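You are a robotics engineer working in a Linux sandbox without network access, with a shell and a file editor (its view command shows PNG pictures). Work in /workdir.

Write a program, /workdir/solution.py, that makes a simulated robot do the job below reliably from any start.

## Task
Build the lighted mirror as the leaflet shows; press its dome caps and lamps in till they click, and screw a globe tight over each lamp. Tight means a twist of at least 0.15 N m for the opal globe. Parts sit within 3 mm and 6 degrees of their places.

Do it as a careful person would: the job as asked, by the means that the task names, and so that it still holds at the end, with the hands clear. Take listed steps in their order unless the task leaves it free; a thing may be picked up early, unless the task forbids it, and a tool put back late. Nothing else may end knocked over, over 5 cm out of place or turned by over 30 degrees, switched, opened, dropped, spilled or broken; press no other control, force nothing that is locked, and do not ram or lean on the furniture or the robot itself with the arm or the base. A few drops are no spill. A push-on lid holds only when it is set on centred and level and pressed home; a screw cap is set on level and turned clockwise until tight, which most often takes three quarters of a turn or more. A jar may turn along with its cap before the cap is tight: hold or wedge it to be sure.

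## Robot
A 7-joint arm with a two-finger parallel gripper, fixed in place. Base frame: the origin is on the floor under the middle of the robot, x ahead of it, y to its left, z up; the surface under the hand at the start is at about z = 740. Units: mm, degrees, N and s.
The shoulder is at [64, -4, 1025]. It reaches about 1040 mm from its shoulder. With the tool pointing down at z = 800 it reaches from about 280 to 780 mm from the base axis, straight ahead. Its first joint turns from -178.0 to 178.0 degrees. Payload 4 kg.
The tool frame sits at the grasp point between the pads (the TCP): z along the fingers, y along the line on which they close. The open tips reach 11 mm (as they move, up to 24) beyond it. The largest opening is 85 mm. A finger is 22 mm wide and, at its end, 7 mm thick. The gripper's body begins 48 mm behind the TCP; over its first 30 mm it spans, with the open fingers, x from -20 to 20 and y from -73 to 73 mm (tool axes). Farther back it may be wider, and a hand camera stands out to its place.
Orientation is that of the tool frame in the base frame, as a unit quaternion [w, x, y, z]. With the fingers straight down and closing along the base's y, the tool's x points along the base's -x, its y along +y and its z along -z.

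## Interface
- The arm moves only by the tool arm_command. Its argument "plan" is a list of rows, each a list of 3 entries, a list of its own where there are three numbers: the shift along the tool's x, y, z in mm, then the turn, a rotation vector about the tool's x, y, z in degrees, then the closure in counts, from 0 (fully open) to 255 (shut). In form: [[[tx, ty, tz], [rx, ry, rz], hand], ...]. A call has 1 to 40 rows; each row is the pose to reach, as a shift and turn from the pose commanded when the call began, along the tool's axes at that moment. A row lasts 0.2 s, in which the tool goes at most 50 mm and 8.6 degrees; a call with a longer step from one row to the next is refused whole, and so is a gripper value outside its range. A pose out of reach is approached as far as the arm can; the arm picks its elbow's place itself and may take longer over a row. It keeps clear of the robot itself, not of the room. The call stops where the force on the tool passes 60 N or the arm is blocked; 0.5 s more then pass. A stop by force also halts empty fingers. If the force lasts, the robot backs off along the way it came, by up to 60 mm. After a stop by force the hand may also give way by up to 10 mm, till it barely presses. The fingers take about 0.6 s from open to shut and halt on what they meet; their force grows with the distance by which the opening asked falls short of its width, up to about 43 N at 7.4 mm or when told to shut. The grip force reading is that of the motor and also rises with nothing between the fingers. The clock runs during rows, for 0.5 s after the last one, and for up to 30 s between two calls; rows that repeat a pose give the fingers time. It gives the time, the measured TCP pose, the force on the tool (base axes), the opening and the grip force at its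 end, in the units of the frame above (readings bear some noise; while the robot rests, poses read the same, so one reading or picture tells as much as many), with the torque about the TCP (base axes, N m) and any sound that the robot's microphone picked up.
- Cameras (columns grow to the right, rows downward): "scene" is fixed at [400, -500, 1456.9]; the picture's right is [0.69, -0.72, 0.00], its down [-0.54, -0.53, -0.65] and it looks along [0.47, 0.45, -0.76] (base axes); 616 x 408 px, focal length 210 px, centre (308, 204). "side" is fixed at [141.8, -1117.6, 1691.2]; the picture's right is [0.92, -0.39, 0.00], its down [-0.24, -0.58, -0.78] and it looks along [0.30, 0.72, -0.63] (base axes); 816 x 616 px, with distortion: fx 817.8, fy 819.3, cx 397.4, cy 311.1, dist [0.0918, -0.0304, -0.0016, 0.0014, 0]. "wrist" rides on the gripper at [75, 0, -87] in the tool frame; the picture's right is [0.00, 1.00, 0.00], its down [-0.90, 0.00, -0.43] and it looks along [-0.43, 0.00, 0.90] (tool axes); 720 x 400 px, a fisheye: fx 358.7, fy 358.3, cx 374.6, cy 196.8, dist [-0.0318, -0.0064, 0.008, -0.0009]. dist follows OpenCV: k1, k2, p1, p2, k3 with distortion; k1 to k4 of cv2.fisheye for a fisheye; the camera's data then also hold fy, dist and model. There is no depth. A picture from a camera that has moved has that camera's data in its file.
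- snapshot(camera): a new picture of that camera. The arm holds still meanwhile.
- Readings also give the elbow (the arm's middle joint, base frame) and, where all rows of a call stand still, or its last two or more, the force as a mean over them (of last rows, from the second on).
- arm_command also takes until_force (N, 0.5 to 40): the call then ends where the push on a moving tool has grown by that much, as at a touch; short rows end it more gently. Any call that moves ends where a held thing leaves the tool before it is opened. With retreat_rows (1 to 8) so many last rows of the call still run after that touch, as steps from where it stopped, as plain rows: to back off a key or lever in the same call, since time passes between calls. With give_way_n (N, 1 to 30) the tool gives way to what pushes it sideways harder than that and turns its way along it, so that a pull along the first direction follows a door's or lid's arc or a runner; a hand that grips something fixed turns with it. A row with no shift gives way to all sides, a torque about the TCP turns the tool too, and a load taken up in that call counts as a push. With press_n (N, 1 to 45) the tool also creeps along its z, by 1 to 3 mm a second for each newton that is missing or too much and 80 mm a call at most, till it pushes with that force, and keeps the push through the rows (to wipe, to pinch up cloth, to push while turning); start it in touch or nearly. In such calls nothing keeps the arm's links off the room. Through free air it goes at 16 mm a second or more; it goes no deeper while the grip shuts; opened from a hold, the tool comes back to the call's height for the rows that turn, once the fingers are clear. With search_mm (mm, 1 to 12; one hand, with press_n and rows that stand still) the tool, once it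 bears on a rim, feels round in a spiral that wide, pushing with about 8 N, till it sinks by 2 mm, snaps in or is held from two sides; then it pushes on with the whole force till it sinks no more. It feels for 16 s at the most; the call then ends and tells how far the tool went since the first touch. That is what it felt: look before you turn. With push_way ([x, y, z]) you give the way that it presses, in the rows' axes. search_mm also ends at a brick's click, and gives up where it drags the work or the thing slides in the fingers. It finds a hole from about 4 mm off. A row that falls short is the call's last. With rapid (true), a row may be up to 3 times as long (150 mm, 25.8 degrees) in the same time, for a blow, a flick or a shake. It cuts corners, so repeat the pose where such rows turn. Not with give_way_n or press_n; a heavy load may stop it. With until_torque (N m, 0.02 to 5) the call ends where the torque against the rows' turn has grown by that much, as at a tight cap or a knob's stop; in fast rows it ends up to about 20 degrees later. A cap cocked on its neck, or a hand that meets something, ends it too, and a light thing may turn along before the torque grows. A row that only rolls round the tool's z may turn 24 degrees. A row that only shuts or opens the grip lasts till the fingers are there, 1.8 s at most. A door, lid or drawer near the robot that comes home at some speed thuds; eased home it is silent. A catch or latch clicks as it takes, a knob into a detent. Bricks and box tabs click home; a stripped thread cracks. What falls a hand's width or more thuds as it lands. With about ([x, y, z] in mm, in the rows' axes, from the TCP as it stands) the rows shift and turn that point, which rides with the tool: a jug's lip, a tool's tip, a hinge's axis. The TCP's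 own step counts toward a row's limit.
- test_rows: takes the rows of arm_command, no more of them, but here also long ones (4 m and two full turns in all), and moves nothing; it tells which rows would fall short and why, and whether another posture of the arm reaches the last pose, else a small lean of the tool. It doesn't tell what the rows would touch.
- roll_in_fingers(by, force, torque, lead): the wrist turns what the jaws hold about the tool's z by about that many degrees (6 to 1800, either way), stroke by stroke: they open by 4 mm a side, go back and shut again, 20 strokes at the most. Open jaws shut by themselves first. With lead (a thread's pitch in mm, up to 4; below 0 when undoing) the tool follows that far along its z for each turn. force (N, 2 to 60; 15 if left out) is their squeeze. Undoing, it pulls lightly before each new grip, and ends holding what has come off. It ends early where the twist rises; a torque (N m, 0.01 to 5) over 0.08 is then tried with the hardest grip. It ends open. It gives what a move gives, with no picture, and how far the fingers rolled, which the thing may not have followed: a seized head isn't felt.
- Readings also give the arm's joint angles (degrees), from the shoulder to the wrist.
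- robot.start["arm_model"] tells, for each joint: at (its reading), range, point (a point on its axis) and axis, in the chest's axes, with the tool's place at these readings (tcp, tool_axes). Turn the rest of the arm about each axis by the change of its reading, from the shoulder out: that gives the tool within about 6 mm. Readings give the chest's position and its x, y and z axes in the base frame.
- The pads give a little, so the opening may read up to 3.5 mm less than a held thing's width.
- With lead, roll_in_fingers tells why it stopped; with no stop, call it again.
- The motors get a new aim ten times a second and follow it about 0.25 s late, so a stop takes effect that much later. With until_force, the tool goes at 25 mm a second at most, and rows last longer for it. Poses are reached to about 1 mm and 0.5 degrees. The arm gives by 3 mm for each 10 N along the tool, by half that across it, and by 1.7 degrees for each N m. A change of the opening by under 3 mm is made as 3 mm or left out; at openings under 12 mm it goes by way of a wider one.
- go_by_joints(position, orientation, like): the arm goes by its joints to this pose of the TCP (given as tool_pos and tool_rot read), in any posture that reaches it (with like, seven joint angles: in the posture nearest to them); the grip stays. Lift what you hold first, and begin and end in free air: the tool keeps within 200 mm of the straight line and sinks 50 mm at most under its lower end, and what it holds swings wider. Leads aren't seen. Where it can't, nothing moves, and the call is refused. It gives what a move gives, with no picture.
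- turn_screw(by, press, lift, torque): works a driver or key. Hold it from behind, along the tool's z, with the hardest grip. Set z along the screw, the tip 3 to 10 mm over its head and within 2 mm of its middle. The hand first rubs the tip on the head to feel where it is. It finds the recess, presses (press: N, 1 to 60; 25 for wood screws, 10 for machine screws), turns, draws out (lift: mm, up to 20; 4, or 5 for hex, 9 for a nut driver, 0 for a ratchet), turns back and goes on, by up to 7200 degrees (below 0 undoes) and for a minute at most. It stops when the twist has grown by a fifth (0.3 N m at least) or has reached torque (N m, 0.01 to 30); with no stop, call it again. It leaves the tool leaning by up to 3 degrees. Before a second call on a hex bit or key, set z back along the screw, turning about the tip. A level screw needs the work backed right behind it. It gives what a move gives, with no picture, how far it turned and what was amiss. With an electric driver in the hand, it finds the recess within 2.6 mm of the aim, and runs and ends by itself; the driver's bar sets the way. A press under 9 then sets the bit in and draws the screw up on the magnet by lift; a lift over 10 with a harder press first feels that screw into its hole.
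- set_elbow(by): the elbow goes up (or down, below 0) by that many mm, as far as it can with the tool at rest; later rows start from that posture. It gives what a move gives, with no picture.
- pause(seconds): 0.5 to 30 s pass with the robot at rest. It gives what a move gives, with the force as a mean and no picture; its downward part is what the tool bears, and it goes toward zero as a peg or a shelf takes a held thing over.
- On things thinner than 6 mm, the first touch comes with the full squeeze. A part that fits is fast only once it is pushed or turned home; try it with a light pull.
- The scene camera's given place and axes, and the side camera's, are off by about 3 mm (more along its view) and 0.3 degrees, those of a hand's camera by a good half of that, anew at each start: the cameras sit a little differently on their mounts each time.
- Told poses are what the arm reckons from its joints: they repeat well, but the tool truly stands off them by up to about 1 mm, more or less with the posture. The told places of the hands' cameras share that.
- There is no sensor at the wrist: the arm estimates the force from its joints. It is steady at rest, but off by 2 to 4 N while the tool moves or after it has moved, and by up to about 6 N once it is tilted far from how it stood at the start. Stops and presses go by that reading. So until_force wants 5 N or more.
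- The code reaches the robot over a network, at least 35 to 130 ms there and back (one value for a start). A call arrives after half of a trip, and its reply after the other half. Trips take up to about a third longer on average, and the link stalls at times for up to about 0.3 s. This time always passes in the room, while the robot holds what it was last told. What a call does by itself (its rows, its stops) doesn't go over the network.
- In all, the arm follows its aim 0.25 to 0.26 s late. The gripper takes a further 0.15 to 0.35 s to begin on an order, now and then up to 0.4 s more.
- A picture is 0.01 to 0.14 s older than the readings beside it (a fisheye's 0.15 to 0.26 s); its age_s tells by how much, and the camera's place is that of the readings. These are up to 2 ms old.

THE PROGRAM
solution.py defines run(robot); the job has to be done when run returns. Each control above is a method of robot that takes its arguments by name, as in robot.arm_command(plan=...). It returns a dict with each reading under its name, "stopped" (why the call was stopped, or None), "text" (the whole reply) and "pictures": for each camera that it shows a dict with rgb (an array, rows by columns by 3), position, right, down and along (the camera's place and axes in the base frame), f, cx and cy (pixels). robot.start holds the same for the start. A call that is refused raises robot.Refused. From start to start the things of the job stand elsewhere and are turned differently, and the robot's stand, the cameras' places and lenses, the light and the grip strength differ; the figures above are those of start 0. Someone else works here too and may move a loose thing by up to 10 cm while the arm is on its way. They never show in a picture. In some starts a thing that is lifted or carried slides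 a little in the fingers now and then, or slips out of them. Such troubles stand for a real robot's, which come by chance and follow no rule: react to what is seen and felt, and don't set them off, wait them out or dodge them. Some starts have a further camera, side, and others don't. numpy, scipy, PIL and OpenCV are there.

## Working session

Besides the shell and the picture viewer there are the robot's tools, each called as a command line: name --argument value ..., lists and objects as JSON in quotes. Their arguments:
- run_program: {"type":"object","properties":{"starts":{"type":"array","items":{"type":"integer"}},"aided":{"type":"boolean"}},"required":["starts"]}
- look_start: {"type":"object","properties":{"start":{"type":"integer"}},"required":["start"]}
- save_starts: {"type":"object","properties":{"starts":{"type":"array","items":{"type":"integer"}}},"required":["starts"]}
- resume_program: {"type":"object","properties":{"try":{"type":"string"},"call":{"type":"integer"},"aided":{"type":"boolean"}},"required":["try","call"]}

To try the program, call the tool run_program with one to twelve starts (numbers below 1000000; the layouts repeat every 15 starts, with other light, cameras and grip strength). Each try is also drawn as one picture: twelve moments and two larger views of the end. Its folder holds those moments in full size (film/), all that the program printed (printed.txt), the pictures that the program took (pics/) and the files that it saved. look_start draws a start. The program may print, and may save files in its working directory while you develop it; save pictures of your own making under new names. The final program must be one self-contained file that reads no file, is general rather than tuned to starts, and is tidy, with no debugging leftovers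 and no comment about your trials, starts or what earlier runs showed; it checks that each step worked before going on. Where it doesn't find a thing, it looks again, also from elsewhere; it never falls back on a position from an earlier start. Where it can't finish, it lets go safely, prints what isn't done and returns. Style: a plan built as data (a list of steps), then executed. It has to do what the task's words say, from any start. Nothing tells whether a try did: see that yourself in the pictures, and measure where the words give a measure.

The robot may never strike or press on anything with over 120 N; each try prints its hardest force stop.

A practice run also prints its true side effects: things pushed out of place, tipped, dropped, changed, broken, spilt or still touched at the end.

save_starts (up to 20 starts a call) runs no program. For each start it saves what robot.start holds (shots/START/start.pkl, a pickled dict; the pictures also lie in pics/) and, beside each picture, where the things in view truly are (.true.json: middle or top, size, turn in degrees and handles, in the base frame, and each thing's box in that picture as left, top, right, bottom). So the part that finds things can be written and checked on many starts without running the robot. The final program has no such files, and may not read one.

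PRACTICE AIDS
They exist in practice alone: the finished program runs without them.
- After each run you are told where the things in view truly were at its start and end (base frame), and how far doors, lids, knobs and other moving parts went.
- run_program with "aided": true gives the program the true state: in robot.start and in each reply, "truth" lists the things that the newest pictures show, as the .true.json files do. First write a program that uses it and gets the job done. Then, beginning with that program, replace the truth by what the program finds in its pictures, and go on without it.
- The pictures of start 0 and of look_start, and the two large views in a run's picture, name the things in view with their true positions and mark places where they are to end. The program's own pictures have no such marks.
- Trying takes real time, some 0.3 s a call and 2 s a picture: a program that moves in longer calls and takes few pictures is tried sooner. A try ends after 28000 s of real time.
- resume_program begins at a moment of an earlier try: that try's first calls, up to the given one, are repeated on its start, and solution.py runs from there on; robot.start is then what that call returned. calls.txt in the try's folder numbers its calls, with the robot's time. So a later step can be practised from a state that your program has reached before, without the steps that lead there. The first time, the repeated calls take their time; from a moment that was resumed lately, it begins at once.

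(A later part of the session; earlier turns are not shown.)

```bash
cd /workdir; d=$(ls -d runs/* | tail -1); paste -sd' ' $d/printed.txt | sed 's/ \([0-9]*\) arm_/\n\1/g' | sed 's/{} 3//; s/.mean force: [^]]*]//' | cut -c1-220
```

```text
1 arm_ {} 4 166.5 [537.1, 9.5, 785.4] F [3.6, -1.6, 0.8] T [0.15, 0.12, 0.08] w 41.6 42.7 [']      j7 -9.8 psi 42.3
2  167.8 [537.1, 9.5, 785.3] F [3.6, -0.5, -0.5] T [0.09, 0.12, 0.15] w 41.6 42.7 [']      j7 -13.1 psi 38.7
3  169.0 [537.1, 9.5, 785.3] F [3.3, -0.2, 1.7] T [0.02, 0.03, 0.18] w 41.6 42.7 [']      j7 -17.3 psi 34.6
4  170.2 [537.1, 9.5, 785.3] F [3.6, -1.0, 2.0] T [0.01, 0.05, 0.19] w 41.6 42.7 [']      j7 -20.9 psi 30.5
5  171.4 [537.1, 9.5, 785.3] F [4.1, 0.5, 1.6] T [-0.17, 0.1, 0.25] w 41.6 43.4 [']      j7 -24.3 psi 26.7    found [537.0, 10.0, 789.0] 173.0 0 [766.0, 812.0]
7  172.8 [537.1, 9.5, 785.3] F [4.7, -2.1, 2.9] T [0.16, 0.22, 0.24] w 41.6 42.6 [']      j7 -27.9 psi 22.8
8  174.0 [537.1, 9.5, 785.2] F [3.8, -0.9, 0.9] T [-0.09, 0.03, 0.32] w 41.6 42.0 [']      j7 -31.4 psi 18.8
9  175.3 [537.1, 9.5, 785.2] F [1.9, -1.3, 1.0] T [-0.07, -0.19, 0.37] w 41.6 43.0 [']      j7 -35.3 psi 14.9
10  176.5 [537.1, 9.4, 785.2] F [4.4, -2.7, 1.5] T [0.17, 0.18, 0.4] w 41.6 42.4 [']      j7 -38.9 psi 10.8    found [537.0, 10.0, 789.0] 157.0 0 [766.0, 812.0]
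12  177.9 [536.9, 9.4, 785.2] F [4.0, -0.7, 1.4] T [-0.1, 0.15, 0.68] w 41.6 42.0 [']      j7 -42.0 psi 7.3
13  179.1 [536.0, 9.3, 785.3] F [0.8, -0.7, 0.9] T [-0.25, -0.03, 1.02] w 42.0 42.5 [']      j7 -45.0 psi 4.1
14  180.3 [535.8, 9.4, 785.2] F [1.3, -1.2, 0.8] T [0.06, 0.19, 0.91] w 42.4 43.0 [']      j7 -49.3 psi -0.3
15  181.6 [536.8, 9.5, 785.0] F [3.9, 0.5, -0.3] T [-0.1, 0.24, 0.83] w 42.4 42.5 [']      j7 -53.0 psi -4.6    found [537.0, 10.0, 789.0] 154.0 0 [766.0, 812.0]
17  182.9 [535.4, 9.7, 785.2] F [-0.3, 0.0, 0.4] T [-0.04, 0.07, 0.61] w 42.4 42.6 [']      j7 -56.9 psi -8.9
18  184.2 [536.2, 9.6, 785.1] F [3.2, 0.2, 1.7] T [-0.11, 0.06, 0.68] w 42.0 42.9 [']      j7 -59.9 psi -12.5
19  185.4 [535.7, 9.8, 784.9] F [1.0, 1.0, 1.3] T [-0.14, 0.01, 0.97] w 42.0 43.1 [']      j7 -63.2 psi -16.2
20  186.7 [535.6, 9.9, 784.8] F [0.4, 0.2, 0.8] T [0.03, -0.02, 0.95] w 42.4 42.8 [']      j7 -67.3 psi -20.3    found [537.0, 10.0, 789.0] 154.0 0 [766.0, 812.0]
22  188.0 [535.8, 10.0, 784.8] F [-0.7, 3.0, 0.5] T [-0.04, 0.06, 0.81] w 42.4 42.4 [']      j7 -70.8 psi -24.2
23  190.0 [536.0, 10.0, 784.7] F [1.2, 1.3, 0.8] T [-0.05, 0.18, 0.63] w 42.4 42.6 [']      j7 -74.8 psi -28.8
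24  191.2 [535.9, 10.1, 784.9] F [-0.9, 1.6, 1.9] T [0.16, 0.08, 0.35] w 42.0 42.6 [']      j7 -78.2 psi -33.1
25  192.5 [536.8, 9.3, 785.1] F [2.3, -0.9, 1.7] T [0.11, 0.07, 0.48] w 41.6 42.9 [']      j7 -81.1 psi -36.7    found [537.0, 10.0, 789.0] 154.0 0 [766.0, 812.0]
27  193.8 [536.0, 10.3, 785.2] F [1.5, -0.6, 2.2] T [0.2, 0.25, 0.82] w 42.0 42.9 [']      j7 -84.7 psi -40.0
28  195.1 [536.0, 10.8, 785.2] F [-0.3, 3.3, 1.0] T [0.07, 0.24, 0.76] w 42.4 42.8 [']      j7 -88.0 psi -44.0
29  196.3 [536.9, 9.6, 785.4] F [4.5, 0.7, 1.9] T [0.23, 0.39, 0.63] w 42.4 42.9 [']      j7 -91.4 psi -48.4
30  197.5 [536.6, 10.4, 785.2] F [3.3, 0.7, 0.4] T [0.19, 0.47, 0.51] w 42.4 43.3 [']      j7 -95.0 psi -52.5    found [538.0, 10.0, 789.0] 154.0 0 [766.0, 812.0]
32  198.9 [536.4, 10.7, 785.3] F [2.8, 3.6, -0.5] T [0.1, 0.31, 0.47] w 42.0 42.6 [']      j7 -98.4 psi -56.6
33  200.1 [536.6, 10.6, 785.4] F [4.3, 2.2, 0.2] T [0.14, 0.31, 0.77] w 41.6 42.8 [']      j7 -101.9 psi -60.3
34  201.4 [536.5, 10.8, 785.6] F [2.4, 2.5, 0.3] T [0.11, 0.17, 0.95] w 42.0 43.4 [']      j7 -104.9 psi -63.8
35  202.6 [536.7, 10.3, 785.5] F [5.4, 4.6, 1.8] T [-0.28, 0.42, 0.82] w 42.4 42.7 [']      j7 -108.4 psi -68.2    found [538.0, 10.0, 789.0] 154.0 0 [766.0, 812.0]
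37  204.0 [536.8, 10.1, 785.6] F [3.7, 0.6, 1.5] T [0.29, 0.09, 0.75] w 42.4 42.4 [']      j7 -111.8 psi -72.4
38  205.2 [536.9, 9.8, 785.7] F [4.1, 1.5, 1.9] T [0.08, 0.08, 0.6] w 42.4 42.6 [']      j7 -116.0 psi -76.8    found [537.0, 10.0, 789.0] 154.0 0 [766.0, 812.0]
```

```bash
cd /workdir; mkdir -p src
cat > mk.sh <<'E'
#!/bin/bash
# usage: ./mk.sh [dev files appended]
cd /workdir; python3 - "$@" <<'P'
import sys,glob
parts=[open(f).read().strip('\n') for f in sorted(glob.glob('src/*.py'))]
open('lib.py','w').write('\n\n\n'.join(parts)+'\n')
open('solution.py','w').write('\n\n\n'.join(parts+[open(f).read().strip('\n') for f in sys.argv[1:]])+'\n')
P
python3 -m py_compile solution.py
E
chmod +x mk.sh
cat > src/00_head.py <<'E'
"""Builds the lighted mirror: pane, dome caps, capsule lamps, opal globes.

Lengths are in mm, angles in degrees, and a pose is a 4 x 4 matrix in the base frame.
"""
import math
from dataclasses import dataclass

import cv2
import numpy as np
from scipy import ndimage
from scipy.optimize import least_squares
from scipy.spatial.transform import Rotation


class Trouble(Exception):
    """A step did not work."""
E
cat > src/10_geometry.py <<'E'
# ---------------------------------------------------------------- geometry

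UP = np.array([0.0, 0.0, 1.0])


def rot(vector):
    """The pose that turns by a rotation vector."""
    pose = np.eye(4)
    pose[:3, :3] = cv2.Rodrigues(np.radians(np.asarray(vector, float)))[0]
    return pose


def rot_x(angle):
    return rot([angle, 0, 0])


def rot_y(angle):
    return rot([0, angle, 0])


def rot_z(angle):
    return rot([0, 0, angle])


def shift(x, y, z):
    pose = np.eye(4)
    pose[:3, 3] = x, y, z
    return pose


def flat_pose(x, y, z, yaw):
    return shift(x, y, z) @ rot_z(yaw)


def inverse(pose):
    return np.linalg.inv(pose)


def apply(pose, points):
    return np.asarray(points, float) @ pose[:3, :3].T + pose[:3, 3]


def turn_of(pose):
    """The rotation vector of a pose."""
    return Rotation.from_matrix(pose[:3, :3]).as_rotvec(degrees=True)


def nudge(six):
    """The pose made of a shift (three numbers) and a rotation vector (three more)."""
    return shift(*six[:3]) @ rot(six[3:6])


def raised(pose, by):
    return shift(0, 0, by) @ pose


def turned_at(pose, turn, point):
    """The pose after a turn (base axes) about a point."""
    return shift(*point) @ turn @ shift(*-np.asarray(point)) @ pose


def bearing(vector):
    return math.degrees(math.atan2(vector[1], vector[0]))


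def wrap(angle, period=360.0):
    return (angle + period / 2) % period - period / 2


def norm(vector):
    return float(np.linalg.norm(vector))


def angle_between(a, b):
    return math.degrees(math.atan2(norm(np.cross(a, b)), float(np.dot(a, b))))


def swing(a, b):
    """The least turn that takes direction a to direction b."""
    axis = np.cross(a, b)
    if norm(axis) < 1e-9:
        axis = np.array([1.0, 0.0, 0.0])
    return rot(axis / norm(axis) * angle_between(a, b))


def hand_turn(heading, pitch=0.0):
    """Fingers down with the camera toward heading; a positive pitch lifts the camera's side."""
    return rot_z(heading) @ rot_y(-pitch) @ rot_x(180)


def lean_and_heading(pose):
    """Splits a tool pose into its lean from the vertical (a rotation vector) and its heading."""
    lean = swing(-UP, pose[:3, 2])
    return turn_of(lean), bearing((lean.T @ pose)[:3, 0])


def box_points(xs, ys, zs, step):
    """Points on the surface of a box given by three ranges."""
    axes = [np.linspace(a, b, max(2, math.ceil(abs(b - a) / step) + 1)) for a, b in (xs, ys, zs)]
    grid = np.stack(np.meshgrid(*axes, indexing="ij"), -1)
    outside = np.ones(grid.shape[:3], bool)
    outside[1:-1, 1:-1, 1:-1] = False
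    return grid[outside]


def ring_points(radius, z, count):
    angles = np.arange(count) * 2 * np.pi / count
    return np.column_stack([radius * np.cos(angles), radius * np.sin(angles), np.full(count, float(z))])
E
cat > src/20_camera.py <<'E'
# ---------------------------------------------------------------- cameras

class View:
    """A picture with its camera. `error` is how the camera sits off its told place (shared by all its views)."""

    def __init__(self, picture, tool=None, width=85.0, error=None):
        self.rgb = np.ascontiguousarray(picture["rgb"])
        self.size = np.array(self.rgb.shape[1::-1])
        u, _, vt = np.linalg.svd(np.column_stack([picture[k] for k in ("right", "down", "along")]))
        self.told = shift(*picture["position"])
        self.told[:3, :3] = u @ vt
        self.focal = np.array([picture["f"], picture.get("fy", picture["f"])])
        self.centre = np.array([picture["cx"], picture["cy"]])
        self.fisheye = np.array(picture["dist"]) if picture.get("model") == "fisheye" else None
        self.tool, self.width = tool, width
        self.error = np.zeros(6) if error is None else error

    @property
    def pose(self):
        return self.told @ nudge(self.error)

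    def _bend(self, angle):
        k, a2 = self.fisheye, angle * angle
        return 1 + a2 * (k[0] + a2 * (k[1] + a2 * (k[2] + a2 * k[3])))

    def project(self, points, pose=None):
        pose = self.pose if pose is None else pose
        local = (np.asarray(points, float) - pose[:3, 3]) @ pose[:3, :3]
        if self.fisheye is None:
            scale = 1 / np.maximum(local[..., 2], 1e-3)
        else:
            radius = np.hypot(local[..., 0], local[..., 1]) + 1e-9
            angle = np.arctan2(radius, local[..., 2])
            scale = angle * self._bend(np.minimum(angle, 1.3)) / radius
        return local[..., :2] * scale[..., None] * self.focal + self.centre

    def rays(self, pixels):
        plane = (np.asarray(pixels, float) - self.centre) / self.focal
        radius = np.linalg.norm(plane, axis=-1, keepdims=True) + 1e-9
        if self.fisheye is None:
            angle = np.arctan(radius)
        else:
            angle = radius
            for _ in range(6):
                angle = radius / self._bend(angle)
        return np.concatenate([plane / radius * np.sin(angle), np.cos(angle)], -1) @ self.pose[:3, :3].T

    def on_level(self, pixels, z):
        """Where the rays through these pixels meet the level z."""
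        origin, rays = self.pose[:3, 3], self.rays(pixels)
        return origin + rays * (z - origin[2]) / np.minimum(rays[..., 2:], -1e-3)
E
cat > src/50_arm.py <<'E'
# ---------------------------------------------------------------- the arm

SHUT = 255


def closure_for(width):
    return int(round(np.clip((85.0 - width) * 3.0, 0, SHUT)))


class Arm:
    """Moves the tool to poses in the base frame. Rows count from the commanded pose, so that is tracked."""

    def __init__(self, robot):
        self.robot = robot
        self.state = robot.start
        self.aim = self.pose
        self.aim_samples = 1
        self.closure = closure_for(self.width)
        self.camera_error = np.zeros(6)
        self.shoulder = np.add(robot.start["chest position"], robot.start["arm_model"]["point"][0]) * [1, 1, 0]
        self.shoulder[2] = robot.start["chest position"][2]

    @property
    def pose(self):
        w, x, y, z = self.state["tool_rot"]
        pose = shift(*self.state["tool_pos"])
        pose[:3, :3] = Rotation.from_quat([x, y, z, w]).as_matrix()
        return pose

    @property
    def width(self):
        return self.state["width"]

    @property
    def stopped(self):
        return self.state["stopped"] or ""

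    @property
    def clicked(self):
        return any(line.startswith("heard") and ("snap" in line or "click" in line)
                   for line in self.state["text"].splitlines())

    def look(self):
        picture = self.robot.snapshot(camera="wrist")["pictures"]["wrist"]
        return View(picture, self.pose, self.width, self.camera_error)

    # -- reach

    def wrist_of(self, pose):
        return pose[..., :3, 3] - WRIST_TO_TCP * pose[..., :3, 2] - self.shoulder

    def strain(self, poses):
        """How near poses come to the arm's limits: 0 is easy, over 1 is out of reach."""
        wrist = self.wrist_of(poses)
        span = np.linalg.norm(wrist, axis=-1, keepdims=True)
        along = wrist / span
        across = UP - along * along[..., 2:]
        across /= np.linalg.norm(across, axis=-1, keepdims=True)
        foot = np.clip((UPPER_ARM ** 2 - FOREARM ** 2 + span ** 2) / (2 * span), -UPPER_ARM, UPPER_ARM)
        forearm = wrist - along * foot - across * np.sqrt(UPPER_ARM ** 2 - foot ** 2)
        forearm /= np.linalg.norm(forearm, axis=-1, keepdims=True)
        x, y, z = (poses[..., :3, i] for i in range(3))
        bend = np.degrees(np.arccos(np.clip((forearm * z).sum(-1), -1, 1)))
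        sideways = np.cross(across, along)
        hinge = np.cross(forearm, z) + 0.3 * sideways
        roll = np.degrees(np.arctan2((hinge * x).sum(-1), -(hinge * y).sum(-1)))
        twist = np.degrees(np.arccos((hinge * sideways).sum(-1) / np.linalg.norm(hinge, axis=-1)))
        heading = np.degrees(np.arctan2(x[..., 1] - y[..., 0] * -1, x[..., 0] - y[..., 1])
                             - np.arctan2(wrist[..., 1], wrist[..., 0]))
        span = span[..., 0]
        return np.maximum.reduce([(span - 620) / 102, (400 - span) / 90, (bend - 80) / 25, (np.abs(roll) - 105) / 45,
                                  (np.abs(wrap(heading)) - 120) / 45, (twist - 70) / 40, np.zeros_like(span)])

    def path(self, start, goal, step=45.0, turn=8.0):
        """Poses from start to goal; the hand turns the way round that its last joint allows."""
        (lean0, heading0), (lean1, heading1) = lean_and_heading(start), lean_and_heading(goal)
        side0, side1 = bearing(self.wrist_of(start)), bearing(self.wrist_of(goal))
        roll0 = wrap(heading0 - side0)
        if abs(roll0) > 150 and abs(self.state["joint angles"][6]) > 100:
            roll0 = self.state["joint angles"][6] + wrap(roll0 - self.state["joint angles"][6])
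        spin = wrap(heading1 - heading0)
        if abs(spin) > 10:
            spin = wrap(heading1 - side1) + side1 - roll0 - side0
        way = goal[:3, 3] - start[:3, 3]
        count = max(1, math.ceil(norm(way) / step), math.ceil(math.hypot(norm(lean1 - lean0), spin) / turn))
        while True:
            poses = [shift(*(start[:3, 3] + way * t)) @ rot(lean0 + (lean1 - lean0) * t)
                     @ hand_turn(heading0 + spin * t) for t in np.arange(count + 1) / count]
            if max(norm(turn_of(a.T @ b)) for a, b in zip(poses, poses[1:])) <= turn + 0.01:
                return poses[1:]
            count += 1

    # -- moves

    def rows(self, rows, **options):
        """One call of arm_command; rows are (shift, turn) pairs."""
        plan = [[[float(v) for v in way], [float(v) for v in turn], self.closure] for way, turn in rows]
        self.state = self.robot.arm_command(plan=plan, **options)
        start, end = self.aim, self.aim @ nudge(np.concatenate(rows[-1]))
        way = end[:3, 3] - start[:3, 3]
        if "on the row's line" in self.state["text"] and norm(way) > 1 and norm(rows[-1][1]) < 2:
            self.aim = shift(*(way * np.dot(way, self.pose[:3, 3] - start[:3, 3]) / np.dot(way, way))) @ start
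            self.aim_samples = min(self.aim_samples, 2)
        elif self.stopped or "press_n" in options or "give_way_n" in options:
            self.aim, self.aim_samples = self.pose, 0
        else:
            self.aim = end

    def _learn_aim(self):
        """In free air the tool stands at the commanded pose but for friction, which averages out."""
        miss = inverse(self.aim) @ self.pose
        if norm(miss[:3, 3]) > 2.5 or norm(turn_of(miss)) > 1.5:
            self.aim_samples = 0
        self.aim_samples += 1
        self.aim = self.aim @ nudge(np.concatenate([miss[:3, 3], turn_of(miss)]) * max(1 / self.aim_samples, 0.2))

    def follow(self, poses, rest=2, **options):
        """Goes through poses in as few calls as will do; returns False where a call was stopped."""
        poses = list(poses) + [poses[-1]] * rest
        while poses:
            rows, base = [], inverse(self.aim)
            for pose in poses[:40]:
                local = base @ pose
                way, turn = local[:3, 3], turn_of(local)
                last_way, last_turn = rows[-1] if rows else (np.zeros(3), np.zeros(3))
                if rows and (norm(turn - last_turn) > 8.5 or norm(way - last_way) > 49.5):
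                    break
                rows.append((way, turn))
            self.rows(rows, **options)
            if self.stopped:
                return False
            poses = poses[len(rows):]
        return True

    def move(self, goal, step=45.0, turn=7.5, rest=2):
        """A straight move through free air."""
        return self.move_through([goal], step, turn, rest)

    def move_through(self, goals, step=45.0, turn=7.5, rest=2):
        poses = [self.aim]
        for goal in goals:
            poses += self.path(poses[-1], goal, step, turn)
        done = self.follow(poses[1:], rest)
        if done:
            self._learn_aim()
        return done

    def go_by_joints(self, goal):
        """Goes to a pose in the plain posture, elbow up."""
        side = bearing(self.wrist_of(goal))
        x, y, z, w = Rotation.from_matrix(goal[:3, :3]).as_quat()
        like = [side, 20.0, 0.0, 90.0, 0.0, 60.0, wrap(lean_and_heading(goal)[1] - side)]
        self.state = self.robot.go_by_joints(position=goal[:3, 3].tolist(), orientation=[w, x, y, z], like=like)
        self.aim, self.aim_samples = (self.pose, 0) if self.stopped else (goal, 2)

    def stay(self, rows=1, **options):
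        self.rows([(np.zeros(3), np.zeros(3))] * rows, **options)

    def grip(self, closure):
        self.closure = closure
        self.stay()
E
cat > src/05_sizes.py <<'E'
# ---------------------------------------------------------------- sizes

UPPER_ARM, FOREARM, WRIST_TO_TCP = 420.8, 314.3, 309.5
E
cat > t/dev.py <<'E'
import pickle, time
np.set_printoptions(precision=2,suppress=True,linewidth=200)
class Spy:
    """logs the calls and keeps the pictures"""
    def __init__(s,robot): s.r=robot; s.start=robot.start; s.Refused=robot.Refused; s.n=0; s.last=robot.start; s.t0=time.time(); s.tag=''
    def __getattr__(s,name):
        def f(**k):
            s.n+=1; t=time.time()
            o=getattr(s.r,name)(**k)
            if name=='snapshot':
                p=dict(o['pictures'][k['camera']]); rgb=p.pop('rgb')
                cv2.imwrite('v%04d.png'%s.n,np.ascontiguousarray(rgb[:,:,::-1]))
                pickle.dump(dict(picture=p,truth=o.get('truth'),tag=s.tag,state={a:b for a,b in s.last.items() if a not in('pictures','truth')}),open('v%04d.pkl'%s.n,'wb'))
                print('#%d snap %s'%(s.n,s.tag))
            elif 'tool_pos' in o:
                s.last=o
                std=('time','tool_pos','tool_rot','force','wrist_torque','width','gripper_force','joint angles','elbow','chest','joints allow','mean force')
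                extra=[l.replace("the force on the tool changed by as much as was asked; the commanded pose now lies on the row's line, as far along as the tool got",'TOUCH') for l in o['text'].split('\n') if not l.startswith(std)]
                print('#%d'%s.n,name[:4],len(k.get('plan',[])),{a:b for a,b in k.items() if a not in('plan','position','orientation','like','push_way')} or '','t',o['time'],'r%.0f'%(time.time()-s.t0),o['tool_pos'],'F',o['force'],'Tz',o['wrist_torque'][2],'w',o['width'],'j',[round(j) for j in o['joint angles']],*extra)
            return o
        return f
CAM=shift(75.2,0,-87.5)@np.array([[0,-.9024,-.4309,0],[1,0,0,0],[0,-.4309,.9024,0],[0,0,0,1]])
def aimed(pt,dist,heading,pitch):
    R=hand_turn(heading,pitch); c=R@CAM
    return shift(*(np.array(pt,float)-dist*c[:3,2]-c[:3,3]))@R
E
cat > t/c1.py <<'E'
def run(robot):
    robot=Spy(robot); a=Arm(robot)
    fr=[t for t in robot.start['truth'] if 'frame' in t['name']][0]
    F=flat_pose(fr['centre'][0],fr['centre'][1],740,fr['yaw']+90); h=fr['yaw']+90
    def view(tag,pt,dist,heading,pitch,j=False):
        g=aimed(apply(F,pt),dist,h+heading,pitch); robot.tag=tag; print('strain',a.strain(g))
        if j:
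            try: a.go_by_joints(g); a.stay(1)
            except robot.Refused as e: print(e); a.move(g)
        else: a.move(g)
        a.look()
    view('s0',(20,0,0),440,0,32,True)
    view('s1',(-130,0,0),400,0,25)
    view('s2',(-130,300,0),400,0,25)
    view('s3',(120,330,0),430,15,42)
    view('s4',(200,0,0),450,0,50)
    view('s5',(120,-330,0),450,-20,45)
    view('s6',(-130,-340,0),400,0,25)
    view('pane',(0,-265,20),270,-20,25)
    view('pane',(-20,-265,20),230,70,20)
    view('cal',(0,0,22),290,90,25)
    view('cal',(-40,0,22),200,90,0)
    view('cal',(0,0,22),270,0,25)
    view('cal',(-40,0,22),200,-90,0)
    view('cal',(0,0,22),290,-90,25)
E
./mk.sh t/dev.py t/c1.py
```

```text
(no output)
```

run_program --starts '[1,4,5,7]' --aided true

```text
start 1: the program ran to its end; ended at 42 s after 29 calls; force stops 0; side effects: none; picture: runs/007_start1/film.png
truly, at the start (base frame, mm): mirror frame middle [596.0, -106.0, 757.0], turned -90.0 degrees; mirror pane middle [595.0, -370.0, 767.0], turned -90.0 degrees; dome cap middle [586.0, -556.0, 747.0], turned -80.0 degrees; dome cap middle [473.0, -544.0, 747.0], turned -86.0 degrees; dome cap middle [387.0, -255.0, 747.0], turned 41.0 degrees; dome cap middle [802.0, -364.0, 747.0], turned -17.0 degrees; capsule lamp middle [680.0, 217.0, 755.0], turned -54.0 degrees; capsule lamp middle [736.0, 104.0, 747.0], turned -93.0 degrees; capsule lamp middle [492.0, 322.0, 747.0], turned -151.0 degrees; capsule lamp middle [471.0, 192.0, 747.0], turned 127.0 degrees; capsule lamp middle [622.0, 333.0, 747.0], turned -24.0 degrees; capsule lamp middle [476.0, 285.0, 751.0], turned -180.0 degrees; opal globe middle [605.0, 264.0, 771.0], turned -90.0 degrees; opal globe middle [605.0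, 190.0, 771.0], turned -90.0 degrees; opal globe middle [693.0, 92.0, 771.0], turned 177.0 degrees; opal globe middle [697.0, 303.0, 771.0], turned -157.0 degrees
truly, at the end (base frame, mm): mirror frame middle [596.0, -106.0, 757.0], turned -90.0 degrees; mirror pane middle [595.0, -370.0, 767.0], turned -90.0 degrees; dome cap middle [586.0, -556.0, 747.0], turned -80.0 degrees; dome cap middle [473.0, -544.0, 747.0], turned -86.0 degrees; dome cap middle [387.0, -255.0, 747.0], turned 41.0 degrees; dome cap middle [802.0, -364.0, 747.0], turned -17.0 degrees; capsule lamp middle [680.0, 217.0, 755.0], turned -54.0 degrees; capsule lamp middle [736.0, 104.0, 747.0], turned -93.0 degrees; capsule lamp middle [492.0, 322.0, 747.0], turned -151.0 degrees; capsule lamp middle [471.0, 192.0, 747.0], turned 127.0 degrees; capsule lamp middle [622.0, 333.0, 747.0], turned -24.0 degrees; capsule lamp middle [476.0, 285.0, 751.0], turned -180.0 degrees; opal globe middle [605.0, 264.0, 771.0], turned -90.0 degrees; opal globe middle [605.0, 190.0, 771.0], turned -90.0 degrees; opal globe middle [693.0, 92.0, 771.0], turned 177.0 degrees; opal globe middle [697.0, 303.0, 771.0], turned -157.0 degrees
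strain 0.0
#1 go_b 0  t 8.7 r6 [548.5, -106.1, 1063.0] F [0.8, -2.6, -1.1] Tz 0.3 w 85.1 j [-11, 7, 8, 106, -18, 39, 30]
#2 arm_ 1  t 9.4 r7 [548.5, -106.2, 1063.3] F [0.8, -2.5, -1.0] Tz 0.29 w 85.1 j [-11, 6, 8, 106, -18, 39, 30]
#3 snap s0
strain 0.08992140803495847
#4 arm_ 5  t 11.2 r10 [438.7, -106.0, 1029.2] F [2.1, -1.2, -0.9] Tz 0.29 w 85.1 j [-13, -2, 10, 118, -14, 42, 32]
#5 snap s1
strain 0.0
#6 arm_ 9  t 13.8 r12 [438.6, 194.1, 1028.6] F [1.7, -1.6, -0.5] Tz 0.17 w 85.1 j [12, 6, -28, 110, 25, 48, -54]
#7 snap s2
strain 0.0
#8 arm_ 6  t 15.7 r15 [600.3, 193.4, 1037.1] F [0.0, -1.0, -1.2] Tz 0.28 w 85.1 j [5, 15, -21, 108, 36, 19, -38]
#9 snap s3
strain 0.0
#10 arm_ 9  t 18.1 r18 [628.7, -106.0, 1035.4] F [1.4, -0.9, -2.4] Tz 0.2 w 85.1 j [-52, 20, -44, 114, 22, 3, -6]
#11 snap s4
strain 0.0
#12 arm_ 9  t 20.6 r21 [583.3, -388.2, 1049.0] F [1.9, -1.5, -2.5] Tz 0.04 w 85.1 j [-77, 32, -50, 92, 25, 23, 2]
#13 snap s5
strain 0.0
#14 arm_ 7  t 22.6 r24 [438.2, -445.6, 1028.9] F [2.3, -0.4, -0.7] Tz 0.16 w 85.1 j [-93, 43, -64, 74, 24, 64, 36]
#15 snap s6
strain 0.0
#16 arm_ 7  t 24.7 r27 [569.2, -361.4, 918.8] F [2.3, -0.9, -1.2] Tz 0.0 w 85.1 j [-64, 41, -41, 88, 33, 37, -7]
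#17 snap pane
strain 0.7406320707029607
#18 arm_ 15  t 28.5 r30 [569.1, -388.6, 881.5] F [1.1, -1.1, 0.6] Tz 0.11 w 85.1 j [-60, 71, -63, 37, 37, 92, 97]
#19 snap pane
strain 0.3470276833129686
#20 arm_ 8  t 30.8 r34 [596.9, -134.2, 940.4] F [0.0, -0.9, 0.9] Tz 0.06 w 85.1 j [-51, 62, -70, 61, 32, 86, 87]
#21 snap cal
strain 0.0
#22 arm_ 6  t 32.6 r37 [556.4, -95.3, 855.0] F [1.8, -1.4, 0.7] Tz 0.04 w 85.1 j [-42, 53, -59, 89, 48, 67, 63]
#23 snap cal
strain 0.0
#24 arm_ 15  t 36.3 r41 [567.4, -105.8, 920.6] F [1.2, -1.5, -1.1] Tz 0.01 w 85.1 j [-47, 29, -44, 109, 34, 28, -16]
#25 snap cal
strain 0.0
#26 arm_ 15  t 40.0 r46 [556.2, -116.8, 854.9] F [0.6, 0.6, -0.6] Tz 0.04 w 85.1 j [-22, 39, -14, 89, 11, 53, -86]
#27 snap cal
strain 0.0
#28 arm_ 6  t 41.8 r48 [596.1, -77.4, 941.2] F [0.4, 0.0, -1.4] Tz -0.1 w 85.1 j [4, 38, -4, 78, 29, 70, -108]
#29 snap cal

start 4: the program ran to its end; ended at 42 s after 29 calls; force stops 0; side effects: none; picture: runs/007_start4/film.png
truly, at the start (base frame, mm): mirror frame middle [622.0, -196.0, 757.0], turned -91.0 degrees; mirror pane middle [595.0, -470.0, 767.0], turned -90.0 degrees; dome cap middle [410.0, -496.0, 747.0], turned 13.0 degrees; dome cap middle [823.0, -551.0, 747.0], turned -97.0 degrees; dome cap middle [452.0, -337.0, 747.0], turned -54.0 degrees; dome cap middle [706.0, -651.0, 747.0], turned 74.0 degrees; capsule lamp middle [542.0, 4.0, 755.0], turned 1.0 degrees; capsule lamp middle [735.0, 65.0, 747.0], turned 176.0 degrees; capsule lamp middle [777.0, 27.0, 747.0], turned 163.0 degrees; capsule lamp middle [464.0, 6.0, 747.0], turned -139.0 degrees; capsule lamp middle [613.0, -8.0, 755.0], turned -5.0 degrees; capsule lamp middle [734.0, 111.0, 747.0], turned 151.0 degrees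; opal globe middle [605.0, 164.0, 771.0], turned -90.0 degrees; opal globe middle [605.0, 90.0, 771.0], turned -90.0 degrees; opal globe middle [796.0, 199.0, 763.0], turned 132.0 degrees; opal globe middle [368.0, 209.0, 763.0], turned 131.0 degrees
truly, at the end (base frame, mm): mirror frame middle [622.0, -196.0, 757.0], turned -91.0 degrees; mirror pane middle [595.0, -470.0, 767.0], turned -90.0 degrees; dome cap middle [410.0, -496.0, 747.0], turned 13.0 degrees; dome cap middle [823.0, -551.0, 747.0], turned -97.0 degrees; dome cap middle [452.0, -337.0, 747.0], turned -54.0 degrees; dome cap middle [706.0, -651.0, 747.0], turned 74.0 degrees; capsule lamp middle [542.0, 4.0, 755.0], turned 1.0 degrees; capsule lamp middle [735.0, 65.0, 747.0], turned 176.0 degrees; capsule lamp middle [777.0, 27.0, 747.0], turned 163.0 degrees; capsule lamp middle [464.0, 6.0, 747.0], turned -139.0 degrees; capsule lamp middle [613.0, -8.0, 755.0], turned -5.0 degrees; capsule lamp middle [734.0, 111.0, 747.0], turned 151.0 degrees; opal globe middle [605.0, 164.0, 771.0], turned -90.0 degrees; opal globe middle [605.0, 90.0, 771.0], turned -90.0 degrees; opal globe middle [796.0, 199.0, 763.0], turned 132.0 degrees; opal globe middle [368.0, 209.0, 763.0], turned 131.0 degrees
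strain 0.0
#1 go_b 0  t 9.4 r6 [575.2, -195.4, 1063.1] F [0.5, 3.0, 1.0] Tz -0.15 w 85.3 j [-40, 15, -14, 95, -15, 42, 35]
#2 arm_ 1  t 10.2 r7 [575.2, -195.2, 1063.1] F [0.5, 2.8, 1.1] Tz -0.12 w 85.3 j [-40, 15, -14, 95, -15, 42, 35]
#3 snap s0
strain 0.0
#4 arm_ 5  t 11.9 r9 [464.3, -193.7, 1029.0] F [0.3, 1.2, 1.1] Tz 0.03 w 85.3 j [-46, 7, -12, 108, -17, 45, 44]
#5 snap s1
strain 0.0
#6 arm_ 9  t 14.4 r12 [469.7, 106.6, 1028.9] F [1.5, 3.2, 0.4] Tz -0.29 w 85.3 j [-5, 3, -27, 113, 16, 42, -33]
#7 snap s2
strain 0.0
#8 arm_ 6  t 16.3 r15 [632.2, 102.5, 1037.5] F [0.3, 0.4, 2.2] Tz 0.03 w 85.3 j [-13, 17, -27, 106, 17, 18, -10]
#9 snap s3
strain 0.0
#10 arm_ 9  t 18.8 r17 [654.3, -196.5, 1035.3] F [2.5, 1.3, 1.7] Tz 0.09 w 85.3 j [-62, 29, -48, 104, 10, 9, 17]
#11 snap s4
strain 0.0
#12 arm_ 9  t 21.2 r20 [603.8, -477.4, 1048.9] F [2.5, 3.1, 1.3] Tz -0.39 w 85.3 j [-72, 39, -41, 76, 12, 30, 18]
#13 snap s5
strain 0.38381054847267965
#14 arm_ 7  t 23.3 r24 [458.3, -532.7, 1028.2] F [-0.1, 0.2, 0.2] Tz 0.16 w 85.3 j [-80, 49, -46, 52, 14, 72, 48]
#15 snap s6
strain 0.0
#16 arm_ 7  t 25.3 r26 [590.5, -450.8, 918.9] F [1.6, 0.8, 2.3] Tz 0.01 w 85.3 j [-60, 48, -32, 71, 20, 44, 10]
#17 snap pane
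strain 1.4972370827297634
#18 arm_ 15  t 28.3 r30 [589.7, -471.2, 887.7] F [-0.4, 0.4, 1.4] Tz 0.05 w 85.3 j [-49, 78, -43, 1, 26, 103, 96] out of reach, approached as far as the arm can: row 11 (row 11: joint 4 at its end (1 is at the shoulder); short by 3.0 mm and 4.0 degrees)
#19 snap pane
strain 0.6970461447230883
#20 arm_ 8  t 30.8 r33 [620.8, -223.9, 940.7] F [-0.6, 1.6, 0.7] Tz 0.11 w 85.3 j [-46, 63, -51, 39, 20, 96, 104]
#21 snap cal
strain 0.07619201860757951
#22 arm_ 6  t 32.7 r36 [582.3, -184.1, 855.0] F [0.2, -0.2, 3.1] Tz -0.02 w 85.3 j [-41, 51, -43, 78, 35, 65, 83]
#23 snap cal
strain 0.0
#24 arm_ 15  t 36.3 r40 [593.5, -195.9, 920.8] F [0.1, 2.0, 0.2] Tz -0.12 w 85.3 j [-45, 32, -29, 99, 11, 30, 14]
#25 snap cal
strain 0.0
#26 arm_ 15  t 40.0 r45 [581.7, -206.1, 854.8] F [-1.3, 0.1, 1.9] Tz -0.1 w 85.3 j [-20, 44, 4, 78, -3, 59, -67]
#27 snap cal
strain 0.0
#28 arm_ 6  t 41.8 r48 [622.7, -167.3, 940.8] F [-0.8, 0.8, 2.1] Tz -0.05 w 85.3 j [5, 42, 18, 72, 14, 66, -89]
#29 snap cal

start 5: the program ran to its end; ended at 41 s after 29 calls; force stops 0; side effects: none; picture: runs/007_start5/film.png
truly, at the start (base frame, mm): mirror frame middle [433.0, -444.0, 757.0], turned -134.0 degrees; mirror pane middle [230.0, -612.0, 767.0], turned -135.0 degrees; dome cap middle [120.0, -495.0, 747.0], turned 119.0 degrees; dome cap middle [346.0, -757.0, 747.0], turned 107.0 degrees; dome cap middle [67.0, -675.0, 747.0], turned 2.0 degrees; dome cap middle [-19.0, -594.0, 747.0], turned 109.0 degrees; capsule lamp middle [490.0, -179.0, 751.0], turned 109.0 degrees; capsule lamp middle [780.0, -312.0, 747.0], turned 153.0 degrees; capsule lamp middle [655.0, -330.0, 755.0], turned -20.0 degrees; capsule lamp middle [523.0, -138.0, 747.0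], turned 64.0 degrees; capsule lamp middle [484.0, -274.0, 747.0], turned -136.0 degrees; capsule lamp middle [594.0, -53.0, 747.0], turned 92.0 degrees; opal globe middle [685.0, -170.0, 771.0], turned -135.0 degrees; opal globe middle [633.0, -223.0, 771.0], turned -135.0 degrees; opal globe middle [596.0, -299.0, 771.0], turned -64.0 degrees; opal globe middle [866.0, -118.0, 761.0], turned -73.0 degrees
truly, at the end (base frame, mm): mirror frame middle [433.0, -444.0, 757.0], turned -134.0 degrees; mirror pane middle [230.0, -612.0, 767.0], turned -135.0 degrees; dome cap middle [120.0, -495.0, 747.0], turned 119.0 degrees; dome cap middle [346.0, -757.0, 747.0], turned 107.0 degrees; dome cap middle [67.0, -675.0, 747.0], turned 2.0 degrees; dome cap middle [-19.0, -594.0, 747.0], turned 109.0 degrees; capsule lamp middle [490.0, -179.0, 751.0], turned 109.0 degrees; capsule lamp middle [780.0, -312.0, 747.0], turned 153.0 degrees; capsule lamp middle [655.0, -330.0, 755.0], turned -20.0 degrees; capsule lamp middle [523.0, -138.0, 747.0], turned 64.0 degrees; capsule lamp middle [484.0, -274.0, 747.0], turned -136.0 degrees; capsule lamp middle [594.0, -53.0, 747.0], turned 92.0 degrees; opal globe middle [685.0, -170.0, 771.0], turned -135.0 degrees; opal globe middle [633.0, -223.0, 771.0], turned -135.0 degrees; opal globe middle [596.0, -299.0, 771.0], turned -64.0 degrees; opal globe middle [866.0, -118.0, 761.0], turned -73.0 degrees
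strain 0.0
#1 go_b 0  t 7.4 r4 [398.9, -411.0, 1063.2] F [-2.0, -0.1, 0.3] Tz 0.09 w 85.1 j [-48, 10, 6, 101, -10, 38, 16]
#2 arm_ 1  t 8.2 r6 [398.8, -411.1, 1062.9] F [-2.0, 0.0, 0.4] Tz 0.09 w 85.1 j [-48, 10, 6, 101, -10, 38, 16]
#3 snap s0
strain 0.0
#4 arm_ 5  t 9.9 r8 [319.5, -333.8, 1028.8] F [0.0, -1.6, 0.5] Tz -0.07 w 85.1 j [-49, 1, 7, 114, -8, 40, 17]
#5 snap s1
strain 0.0
#6 arm_ 9  t 12.4 r11 [528.0, -118.2, 1028.9] F [-0.9, -0.7, 2.4] Tz -0.15 w 85.1 j [-14, 13, -12, 102, 25, 50, -55]
#7 snap s2
strain 0.0
#8 arm_ 6  t 14.3 r14 [644.0, -232.6, 1036.8] F [-0.5, -1.3, 0.1] Tz -0.01 w 85.1 j [-26, 21, -10, 98, 30, 22, -35]
#9 snap s3
strain 0.0
#10 arm_ 9  t 16.9 r16 [455.8, -466.9, 1035.1] F [0.7, 0.3, 1.0] Tz -0.25 w 85.1 j [-73, 20, -25, 109, 22, 4, -13]
#11 snap s4
strain 0.0
#12 arm_ 9  t 19.4 r19 [228.3, -637.8, 1049.2] F [-1.1, 0.2, 1.2] Tz 0.15 w 85.1 j [-106, 29, -39, 93, 21, 20, -2]
#13 snap s5
strain 0.0
#14 arm_ 7  t 21.5 r23 [84.0, -578.9, 1028.9] F [1.2, -1.6, 1.6] Tz 0.0 w 85.1 j [-129, 38, -56, 78, 18, 59, 34]
#15 snap s6
strain 0.0
#16 arm_ 7  t 23.6 r25 [236.6, -608.6, 919.6] F [-0.7, -0.9, 2.1] Tz 0.01 w 85.1 j [-96, 39, -33, 87, 28, 36, -10]
#17 snap pane
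strain 0.7246345041943604
#18 arm_ 15  t 27.3 r29 [217.6, -629.0, 881.3] F [0.5, -0.9, 0.1] Tz -0.14 w 85.1 j [-98, 70, -58, 37, 32, 90, 94]
#19 snap pane
strain 0.2708317884626113
#20 arm_ 8  t 29.6 r32 [413.8, -464.5, 941.3] F [-0.6, -0.7, -0.1] Tz -0.09 w 85.1 j [-87, 62, -66, 56, 29, 85, 85]
#21 snap cal
solution.py:253: RuntimeWarning: invalid value encountered in arccos
  twist = np.degrees(np.arccos((hinge * sideways).sum(-1) / np.linalg.norm(hinge, axis=-1)))
strain nan
#22 arm_ 6  t 31.5 r35 [411.8, -408.5, 855.2] F [1.2, -0.2, 1.3] Tz -0.07 w 85.1 j [-76, 54, -54, 81, 44, 68, 63]
#23 snap cal
strain 0.0
#24 arm_ 15  t 35.2 r39 [412.2, -424.2, 921.1] F [0.0, 1.3, 1.6] Tz -0.18 w 85.1 j [-75, 30, -33, 104, 30, 28, -18]
#25 snap cal
strain nan
#26 arm_ 15  t 38.9 r44 [397.1, -423.9, 854.9] F [-0.3, -1.5, 0.5] Tz 0.02 w 85.1 j [-57, 42, -9, 82, 7, 56, -88]
#27 snap cal
strain 0.02045136587640349
#28 arm_ 6  t 40.8 r47 [453.3, -423.6, 940.4] F [-0.6, -0.9, 0.6] Tz -0.13 w 85.1 j [-32, 44, 4, 67, 23, 75, -106]
#29 snap cal

start 7: the program ran to its end; ended at 40 s after 29 calls; force stops 0; side effects: none; picture: runs/007_start7/film.png
truly, at the start (base frame, mm): mirror frame middle [569.0, -104.0, 757.0], turned -90.0 degrees; mirror pane middle [609.0, -372.0, 767.0], turned -89.0 degrees; dome cap middle [467.0, -372.0, 747.0], turned 13.0 degrees; dome cap middle [612.0, -475.0, 755.0], turned 128.0 degrees; dome cap middle [443.0, -564.0, 747.0], turned -26.0 degrees; dome cap middle [738.0, -450.0, 747.0], turned 159.0 degrees; capsule lamp middle [691.0, 220.0, 755.0], turned 180.0 degrees; capsule lamp middle [443.0, 183.0, 747.0], turned -129.0 degrees; capsule lamp middle [755.0, 233.0, 747.0], turned -97.0 degrees; capsule lamp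 middle [501.0, 341.0, 747.0], turned 46.0 degrees; capsule lamp middle [756.0, 164.0, 747.0], turned 151.0 degrees; capsule lamp middle [653.0, 209.0, 755.0], turned 22.0 degrees; opal globe middle [605.0, 264.0, 771.0], turned -90.0 degrees; opal globe middle [605.0, 190.0, 771.0], turned -90.0 degrees; opal globe middle [347.0, 156.0, 763.0], turned 77.0 degrees; opal globe middle [699.0, 296.0, 771.0], turned -173.0 degrees
truly, at the end (base frame, mm): mirror frame middle [569.0, -104.0, 757.0], turned -90.0 degrees; mirror pane middle [609.0, -372.0, 767.0], turned -89.0 degrees; dome cap middle [467.0, -372.0, 747.0], turned 13.0 degrees; dome cap middle [612.0, -475.0, 755.0], turned 128.0 degrees; dome cap middle [443.0, -564.0, 747.0], turned -26.0 degrees; dome cap middle [738.0, -450.0, 747.0], turned 159.0 degrees; capsule lamp middle [691.0, 220.0, 755.0], turned 180.0 degrees; capsule lamp middle [443.0, 183.0, 747.0], turned -129.0 degrees; capsule lamp middle [755.0, 233.0, 747.0], turned -97.0 degrees; capsule lamp middle [501.0, 341.0, 747.0], turned 46.0 degrees; capsule lamp middle [756.0, 164.0, 747.0], turned 151.0 degrees; capsule lamp middle [653.0, 209.0, 755.0], turned 22.0 degrees; opal globe middle [605.0, 264.0, 771.0], turned -90.0 degrees; opal globe middle [605.0, 190.0, 771.0], turned -90.0 degrees; opal globe middle [347.0, 156.0, 763.0], turned 77.0 degrees; opal globe middle [699.0, 296.0, 771.0], turned -173.0 degrees
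strain 0.0
#1 go_b 0  t 6.5 r4 [522.0, -104.2, 1063.5] F [2.5, 2.0, -1.9] Tz -0.34 w 85.1 j [-10, 3, 10, 109, -17, 38, 30]
#2 arm_ 1  t 7.2 r5 [522.2, -103.9, 1063.4] F [2.5, 2.1, -1.7] Tz -0.33 w 85.1 j [-10, 3, 10, 109, -17, 38, 30]
#3 snap s0
strain 0.2790225113923315
#4 arm_ 5  t 8.9 r7 [411.8, -103.6, 1028.4] F [3.0, 1.1, -0.4] Tz -0.09 w 85.1 j [-12, -6, 12, 121, -13, 42, 32]
#5 snap s1
strain 0.0
#6 arm_ 9  t 11.6 r10 [411.2, 196.3, 1029.4] F [2.0, -0.2, -1.1] Tz -0.14 w 85.1 j [6, 3, -37, 113, 25, 48, -57]
#7 snap s2
strain 0.0
#8 arm_ 6  t 13.5 r13 [573.4, 195.1, 1037.1] F [1.2, 1.4, -0.4] Tz -0.19 w 85.1 j [1, 13, -28, 111, 42, 20, -46]
#9 snap s3
strain 0.17842001425470735
#10 arm_ 9  t 15.9 r15 [601.4, -104.1, 1035.8] F [2.0, 1.1, -1.8] Tz -0.19 w 85.1 j [-60, 18, -51, 118, 26, 2, -9]
#11 snap s4
strain 0.0
#12 arm_ 9  t 18.6 r18 [557.1, -385.9, 1049.6] F [2.2, 1.6, -1.5] Tz -0.36 w 85.1 j [-84, 32, -57, 96, 28, 23, 0]
#13 snap s5
strain 0.0
#14 arm_ 7  t 20.7 r21 [412.2, -443.9, 1028.9] F [1.7, 0.9, -1.1] Tz -0.17 w 85.1 j [-98, 45, -70, 77, 27, 65, 35]
#15 snap s6
strain 0.0
#16 arm_ 7  t 22.8 r24 [542.4, -358.8, 918.2] F [0.7, 0.5, -1.4] Tz 0.09 w 85.1 j [-70, 41, -47, 93, 38, 37, -10]
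#17 snap pane
strain 0.5495938516621686
#18 arm_ 15  t 26.4 r28 [542.6, -386.3, 880.4] F [1.7, 1.1, -0.4] Tz 0.1 w 85.1 j [-65, 70, -68, 46, 41, 90, 94]
#19 snap pane
strain 0.3901529759833027
#20 arm_ 8  t 28.7 r31 [568.8, -132.4, 940.9] F [0.4, -1.1, -0.6] Tz 0.07 w 85.1 j [-56, 63, -77, 68, 36, 85, 83]
#21 snap cal
strain 0.0
#22 arm_ 6  t 30.6 r34 [529.5, -93.0, 855.0] F [1.4, 0.2, 1.0] Tz 0.05 w 85.1 j [-47, 53, -65, 94, 52, 67, 58]
#23 snap cal
strain 0.0
#24 arm_ 15  t 34.3 r38 [540.7, -105.1, 921.0] F [1.1, 2.0, -0.8] Tz -0.15 w 85.1 j [-53, 28, -51, 114, 40, 27, -22]
#25 snap cal
strain 0.0
#26 arm_ 15  t 38.0 r42 [529.0, -114.7, 854.5] F [0.7, -0.4, 0.1] Tz 0.07 w 85.1 j [-27, 38, -21, 94, 16, 51, -90]
#27 snap cal
strain 0.01663813300536611
#28 arm_ 6  t 39.9 r45 [569.6, -75.3, 941.0] F [1.9, -0.5, -0.5] Tz -0.15 w 85.1 j [-1, 35, -11, 84, 34, 69, -113]
#29 snap cal
```

```bash
cd /workdir; ls runs; for d in runs/*start1 runs/*start4; do grep -v snap $d/printed.txt | paste -sd' ' | sed 's/strain/\nstrain/g' | cut -c1-250; done; tail -2 runs/*start[57]/printed.txt
```

```text
002_start0
003_start0
004_start0
005_start0
006_start0
007_start1
007_start4
007_start5
007_start7

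strain 0.0 #1 go_b 0  t 8.7 r6 [548.5, -106.1, 1063.0] F [0.8, -2.6, -1.1] Tz 0.3 w 85.1 j [-11, 7, 8, 106, -18, 39, 30] #2 arm_ 1  t 9.4 r7 [548.5, -106.2, 1063.3] F [0.8, -2.5, -1.0] Tz 0.29 w 85.1 j [-11, 6, 8, 106, -18, 39, 30] 
strain 0.08992140803495847 #4 arm_ 5  t 11.2 r10 [438.7, -106.0, 1029.2] F [2.1, -1.2, -0.9] Tz 0.29 w 85.1 j [-13, -2, 10, 118, -14, 42, 32] 
strain 0.0 #6 arm_ 9  t 13.8 r12 [438.6, 194.1, 1028.6] F [1.7, -1.6, -0.5] Tz 0.17 w 85.1 j [12, 6, -28, 110, 25, 48, -54] 
strain 0.0 #8 arm_ 6  t 15.7 r15 [600.3, 193.4, 1037.1] F [0.0, -1.0, -1.2] Tz 0.28 w 85.1 j [5, 15, -21, 108, 36, 19, -38] 
strain 0.0 #10 arm_ 9  t 18.1 r18 [628.7, -106.0, 1035.4] F [1.4, -0.9, -2.4] Tz 0.2 w 85.1 j [-52, 20, -44, 114, 22, 3, -6] 
strain 0.0 #12 arm_ 9  t 20.6 r21 [583.3, -388.2, 1049.0] F [1.9, -1.5, -2.5] Tz 0.04 w 85.1 j [-77, 32, -50, 92, 25, 23, 2] 
strain 0.0 #14 arm_ 7  t 22.6 r24 [438.2, -445.6, 1028.9] F [2.3, -0.4, -0.7] Tz 0.16 w 85.1 j [-93, 43, -64, 74, 24, 64, 36] 
strain 0.0 #16 arm_ 7  t 24.7 r27 [569.2, -361.4, 918.8] F [2.3, -0.9, -1.2] Tz 0.0 w 85.1 j [-64, 41, -41, 88, 33, 37, -7] 
strain 0.7406320707029607 #18 arm_ 15  t 28.5 r30 [569.1, -388.6, 881.5] F [1.1, -1.1, 0.6] Tz 0.11 w 85.1 j [-60, 71, -63, 37, 37, 92, 97] 
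strain 0.3470276833129686 #20 arm_ 8  t 30.8 r34 [596.9, -134.2, 940.4] F [0.0, -0.9, 0.9] Tz 0.06 w 85.1 j [-51, 62, -70, 61, 32, 86, 87] 
strain 0.0 #22 arm_ 6  t 32.6 r37 [556.4, -95.3, 855.0] F [1.8, -1.4, 0.7] Tz 0.04 w 85.1 j [-42, 53, -59, 89, 48, 67, 63] 
strain 0.0 #24 arm_ 15  t 36.3 r41 [567.4, -105.8, 920.6] F [1.2, -1.5, -1.1] Tz 0.01 w 85.1 j [-47, 29, -44, 109, 34, 28, -16] 
strain 0.0 #26 arm_ 15  t 40.0 r46 [556.2, -116.8, 854.9] F [0.6, 0.6, -0.6] Tz 0.04 w 85.1 j [-22, 39, -14, 89, 11, 53, -86] 
strain 0.0 #28 arm_ 6  t 41.8 r48 [596.1, -77.4, 941.2] F [0.4, 0.0, -1.4] Tz -0.1 w 85.1 j [4, 38, -4, 78, 29, 70, -108]

strain 0.0 #1 go_b 0  t 9.4 r6 [575.2, -195.4, 1063.1] F [0.5, 3.0, 1.0] Tz -0.15 w 85.3 j [-40, 15, -14, 95, -15, 42, 35] #2 arm_ 1  t 10.2 r7 [575.2, -195.2, 1063.1] F [0.5, 2.8, 1.1] Tz -0.12 w 85.3 j [-40, 15, -14, 95, -15, 42, 35] 
strain 0.0 #4 arm_ 5  t 11.9 r9 [464.3, -193.7, 1029.0] F [0.3, 1.2, 1.1] Tz 0.03 w 85.3 j [-46, 7, -12, 108, -17, 45, 44] 
strain 0.0 #6 arm_ 9  t 14.4 r12 [469.7, 106.6, 1028.9] F [1.5, 3.2, 0.4] Tz -0.29 w 85.3 j [-5, 3, -27, 113, 16, 42, -33] 
strain 0.0 #8 arm_ 6  t 16.3 r15 [632.2, 102.5, 1037.5] F [0.3, 0.4, 2.2] Tz 0.03 w 85.3 j [-13, 17, -27, 106, 17, 18, -10] 
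strain 0.0 #10 arm_ 9  t 18.8 r17 [654.3, -196.5, 1035.3] F [2.5, 1.3, 1.7] Tz 0.09 w 85.3 j [-62, 29, -48, 104, 10, 9, 17] 
strain 0.0 #12 arm_ 9  t 21.2 r20 [603.8, -477.4, 1048.9] F [2.5, 3.1, 1.3] Tz -0.39 w 85.3 j [-72, 39, -41, 76, 12, 30, 18] 
strain 0.38381054847267965 #14 arm_ 7  t 23.3 r24 [458.3, -532.7, 1028.2] F [-0.1, 0.2, 0.2] Tz 0.16 w 85.3 j [-80, 49, -46, 52, 14, 72, 48] 
strain 0.0 #16 arm_ 7  t 25.3 r26 [590.5, -450.8, 918.9] F [1.6, 0.8, 2.3] Tz 0.01 w 85.3 j [-60, 48, -32, 71, 20, 44, 10] 
strain 1.4972370827297634 #18 arm_ 15  t 28.3 r30 [589.7, -471.2, 887.7] F [-0.4, 0.4, 1.4] Tz 0.05 w 85.3 j [-49, 78, -43, 1, 26, 103, 96] out of reach, approached as far as the arm can: row 11 (row 11: joint 4 at its end (1 is at the shoulder); sho
strain 0.6970461447230883 #20 arm_ 8  t 30.8 r33 [620.8, -223.9, 940.7] F [-0.6, 1.6, 0.7] Tz 0.11 w 85.3 j [-46, 63, -51, 39, 20, 96, 104] 
strain 0.07619201860757951 #22 arm_ 6  t 32.7 r36 [582.3, -184.1, 855.0] F [0.2, -0.2, 3.1] Tz -0.02 w 85.3 j [-41, 51, -43, 78, 35, 65, 83] 
strain 0.0 #24 arm_ 15  t 36.3 r40 [593.5, -195.9, 920.8] F [0.1, 2.0, 0.2] Tz -0.12 w 85.3 j [-45, 32, -29, 99, 11, 30, 14] 
strain 0.0 #26 arm_ 15  t 40.0 r45 [581.7, -206.1, 854.8] F [-1.3, 0.1, 1.9] Tz -0.1 w 85.3 j [-20, 44, 4, 78, -3, 59, -67] 
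strain 0.0 #28 arm_ 6  t 41.8 r48 [622.7, -167.3, 940.8] F [-0.8, 0.8, 2.1] Tz -0.05 w 85.3 j [5, 42, 18, 72, 14, 66, -89]tail: option used in invalid context -- 2
```

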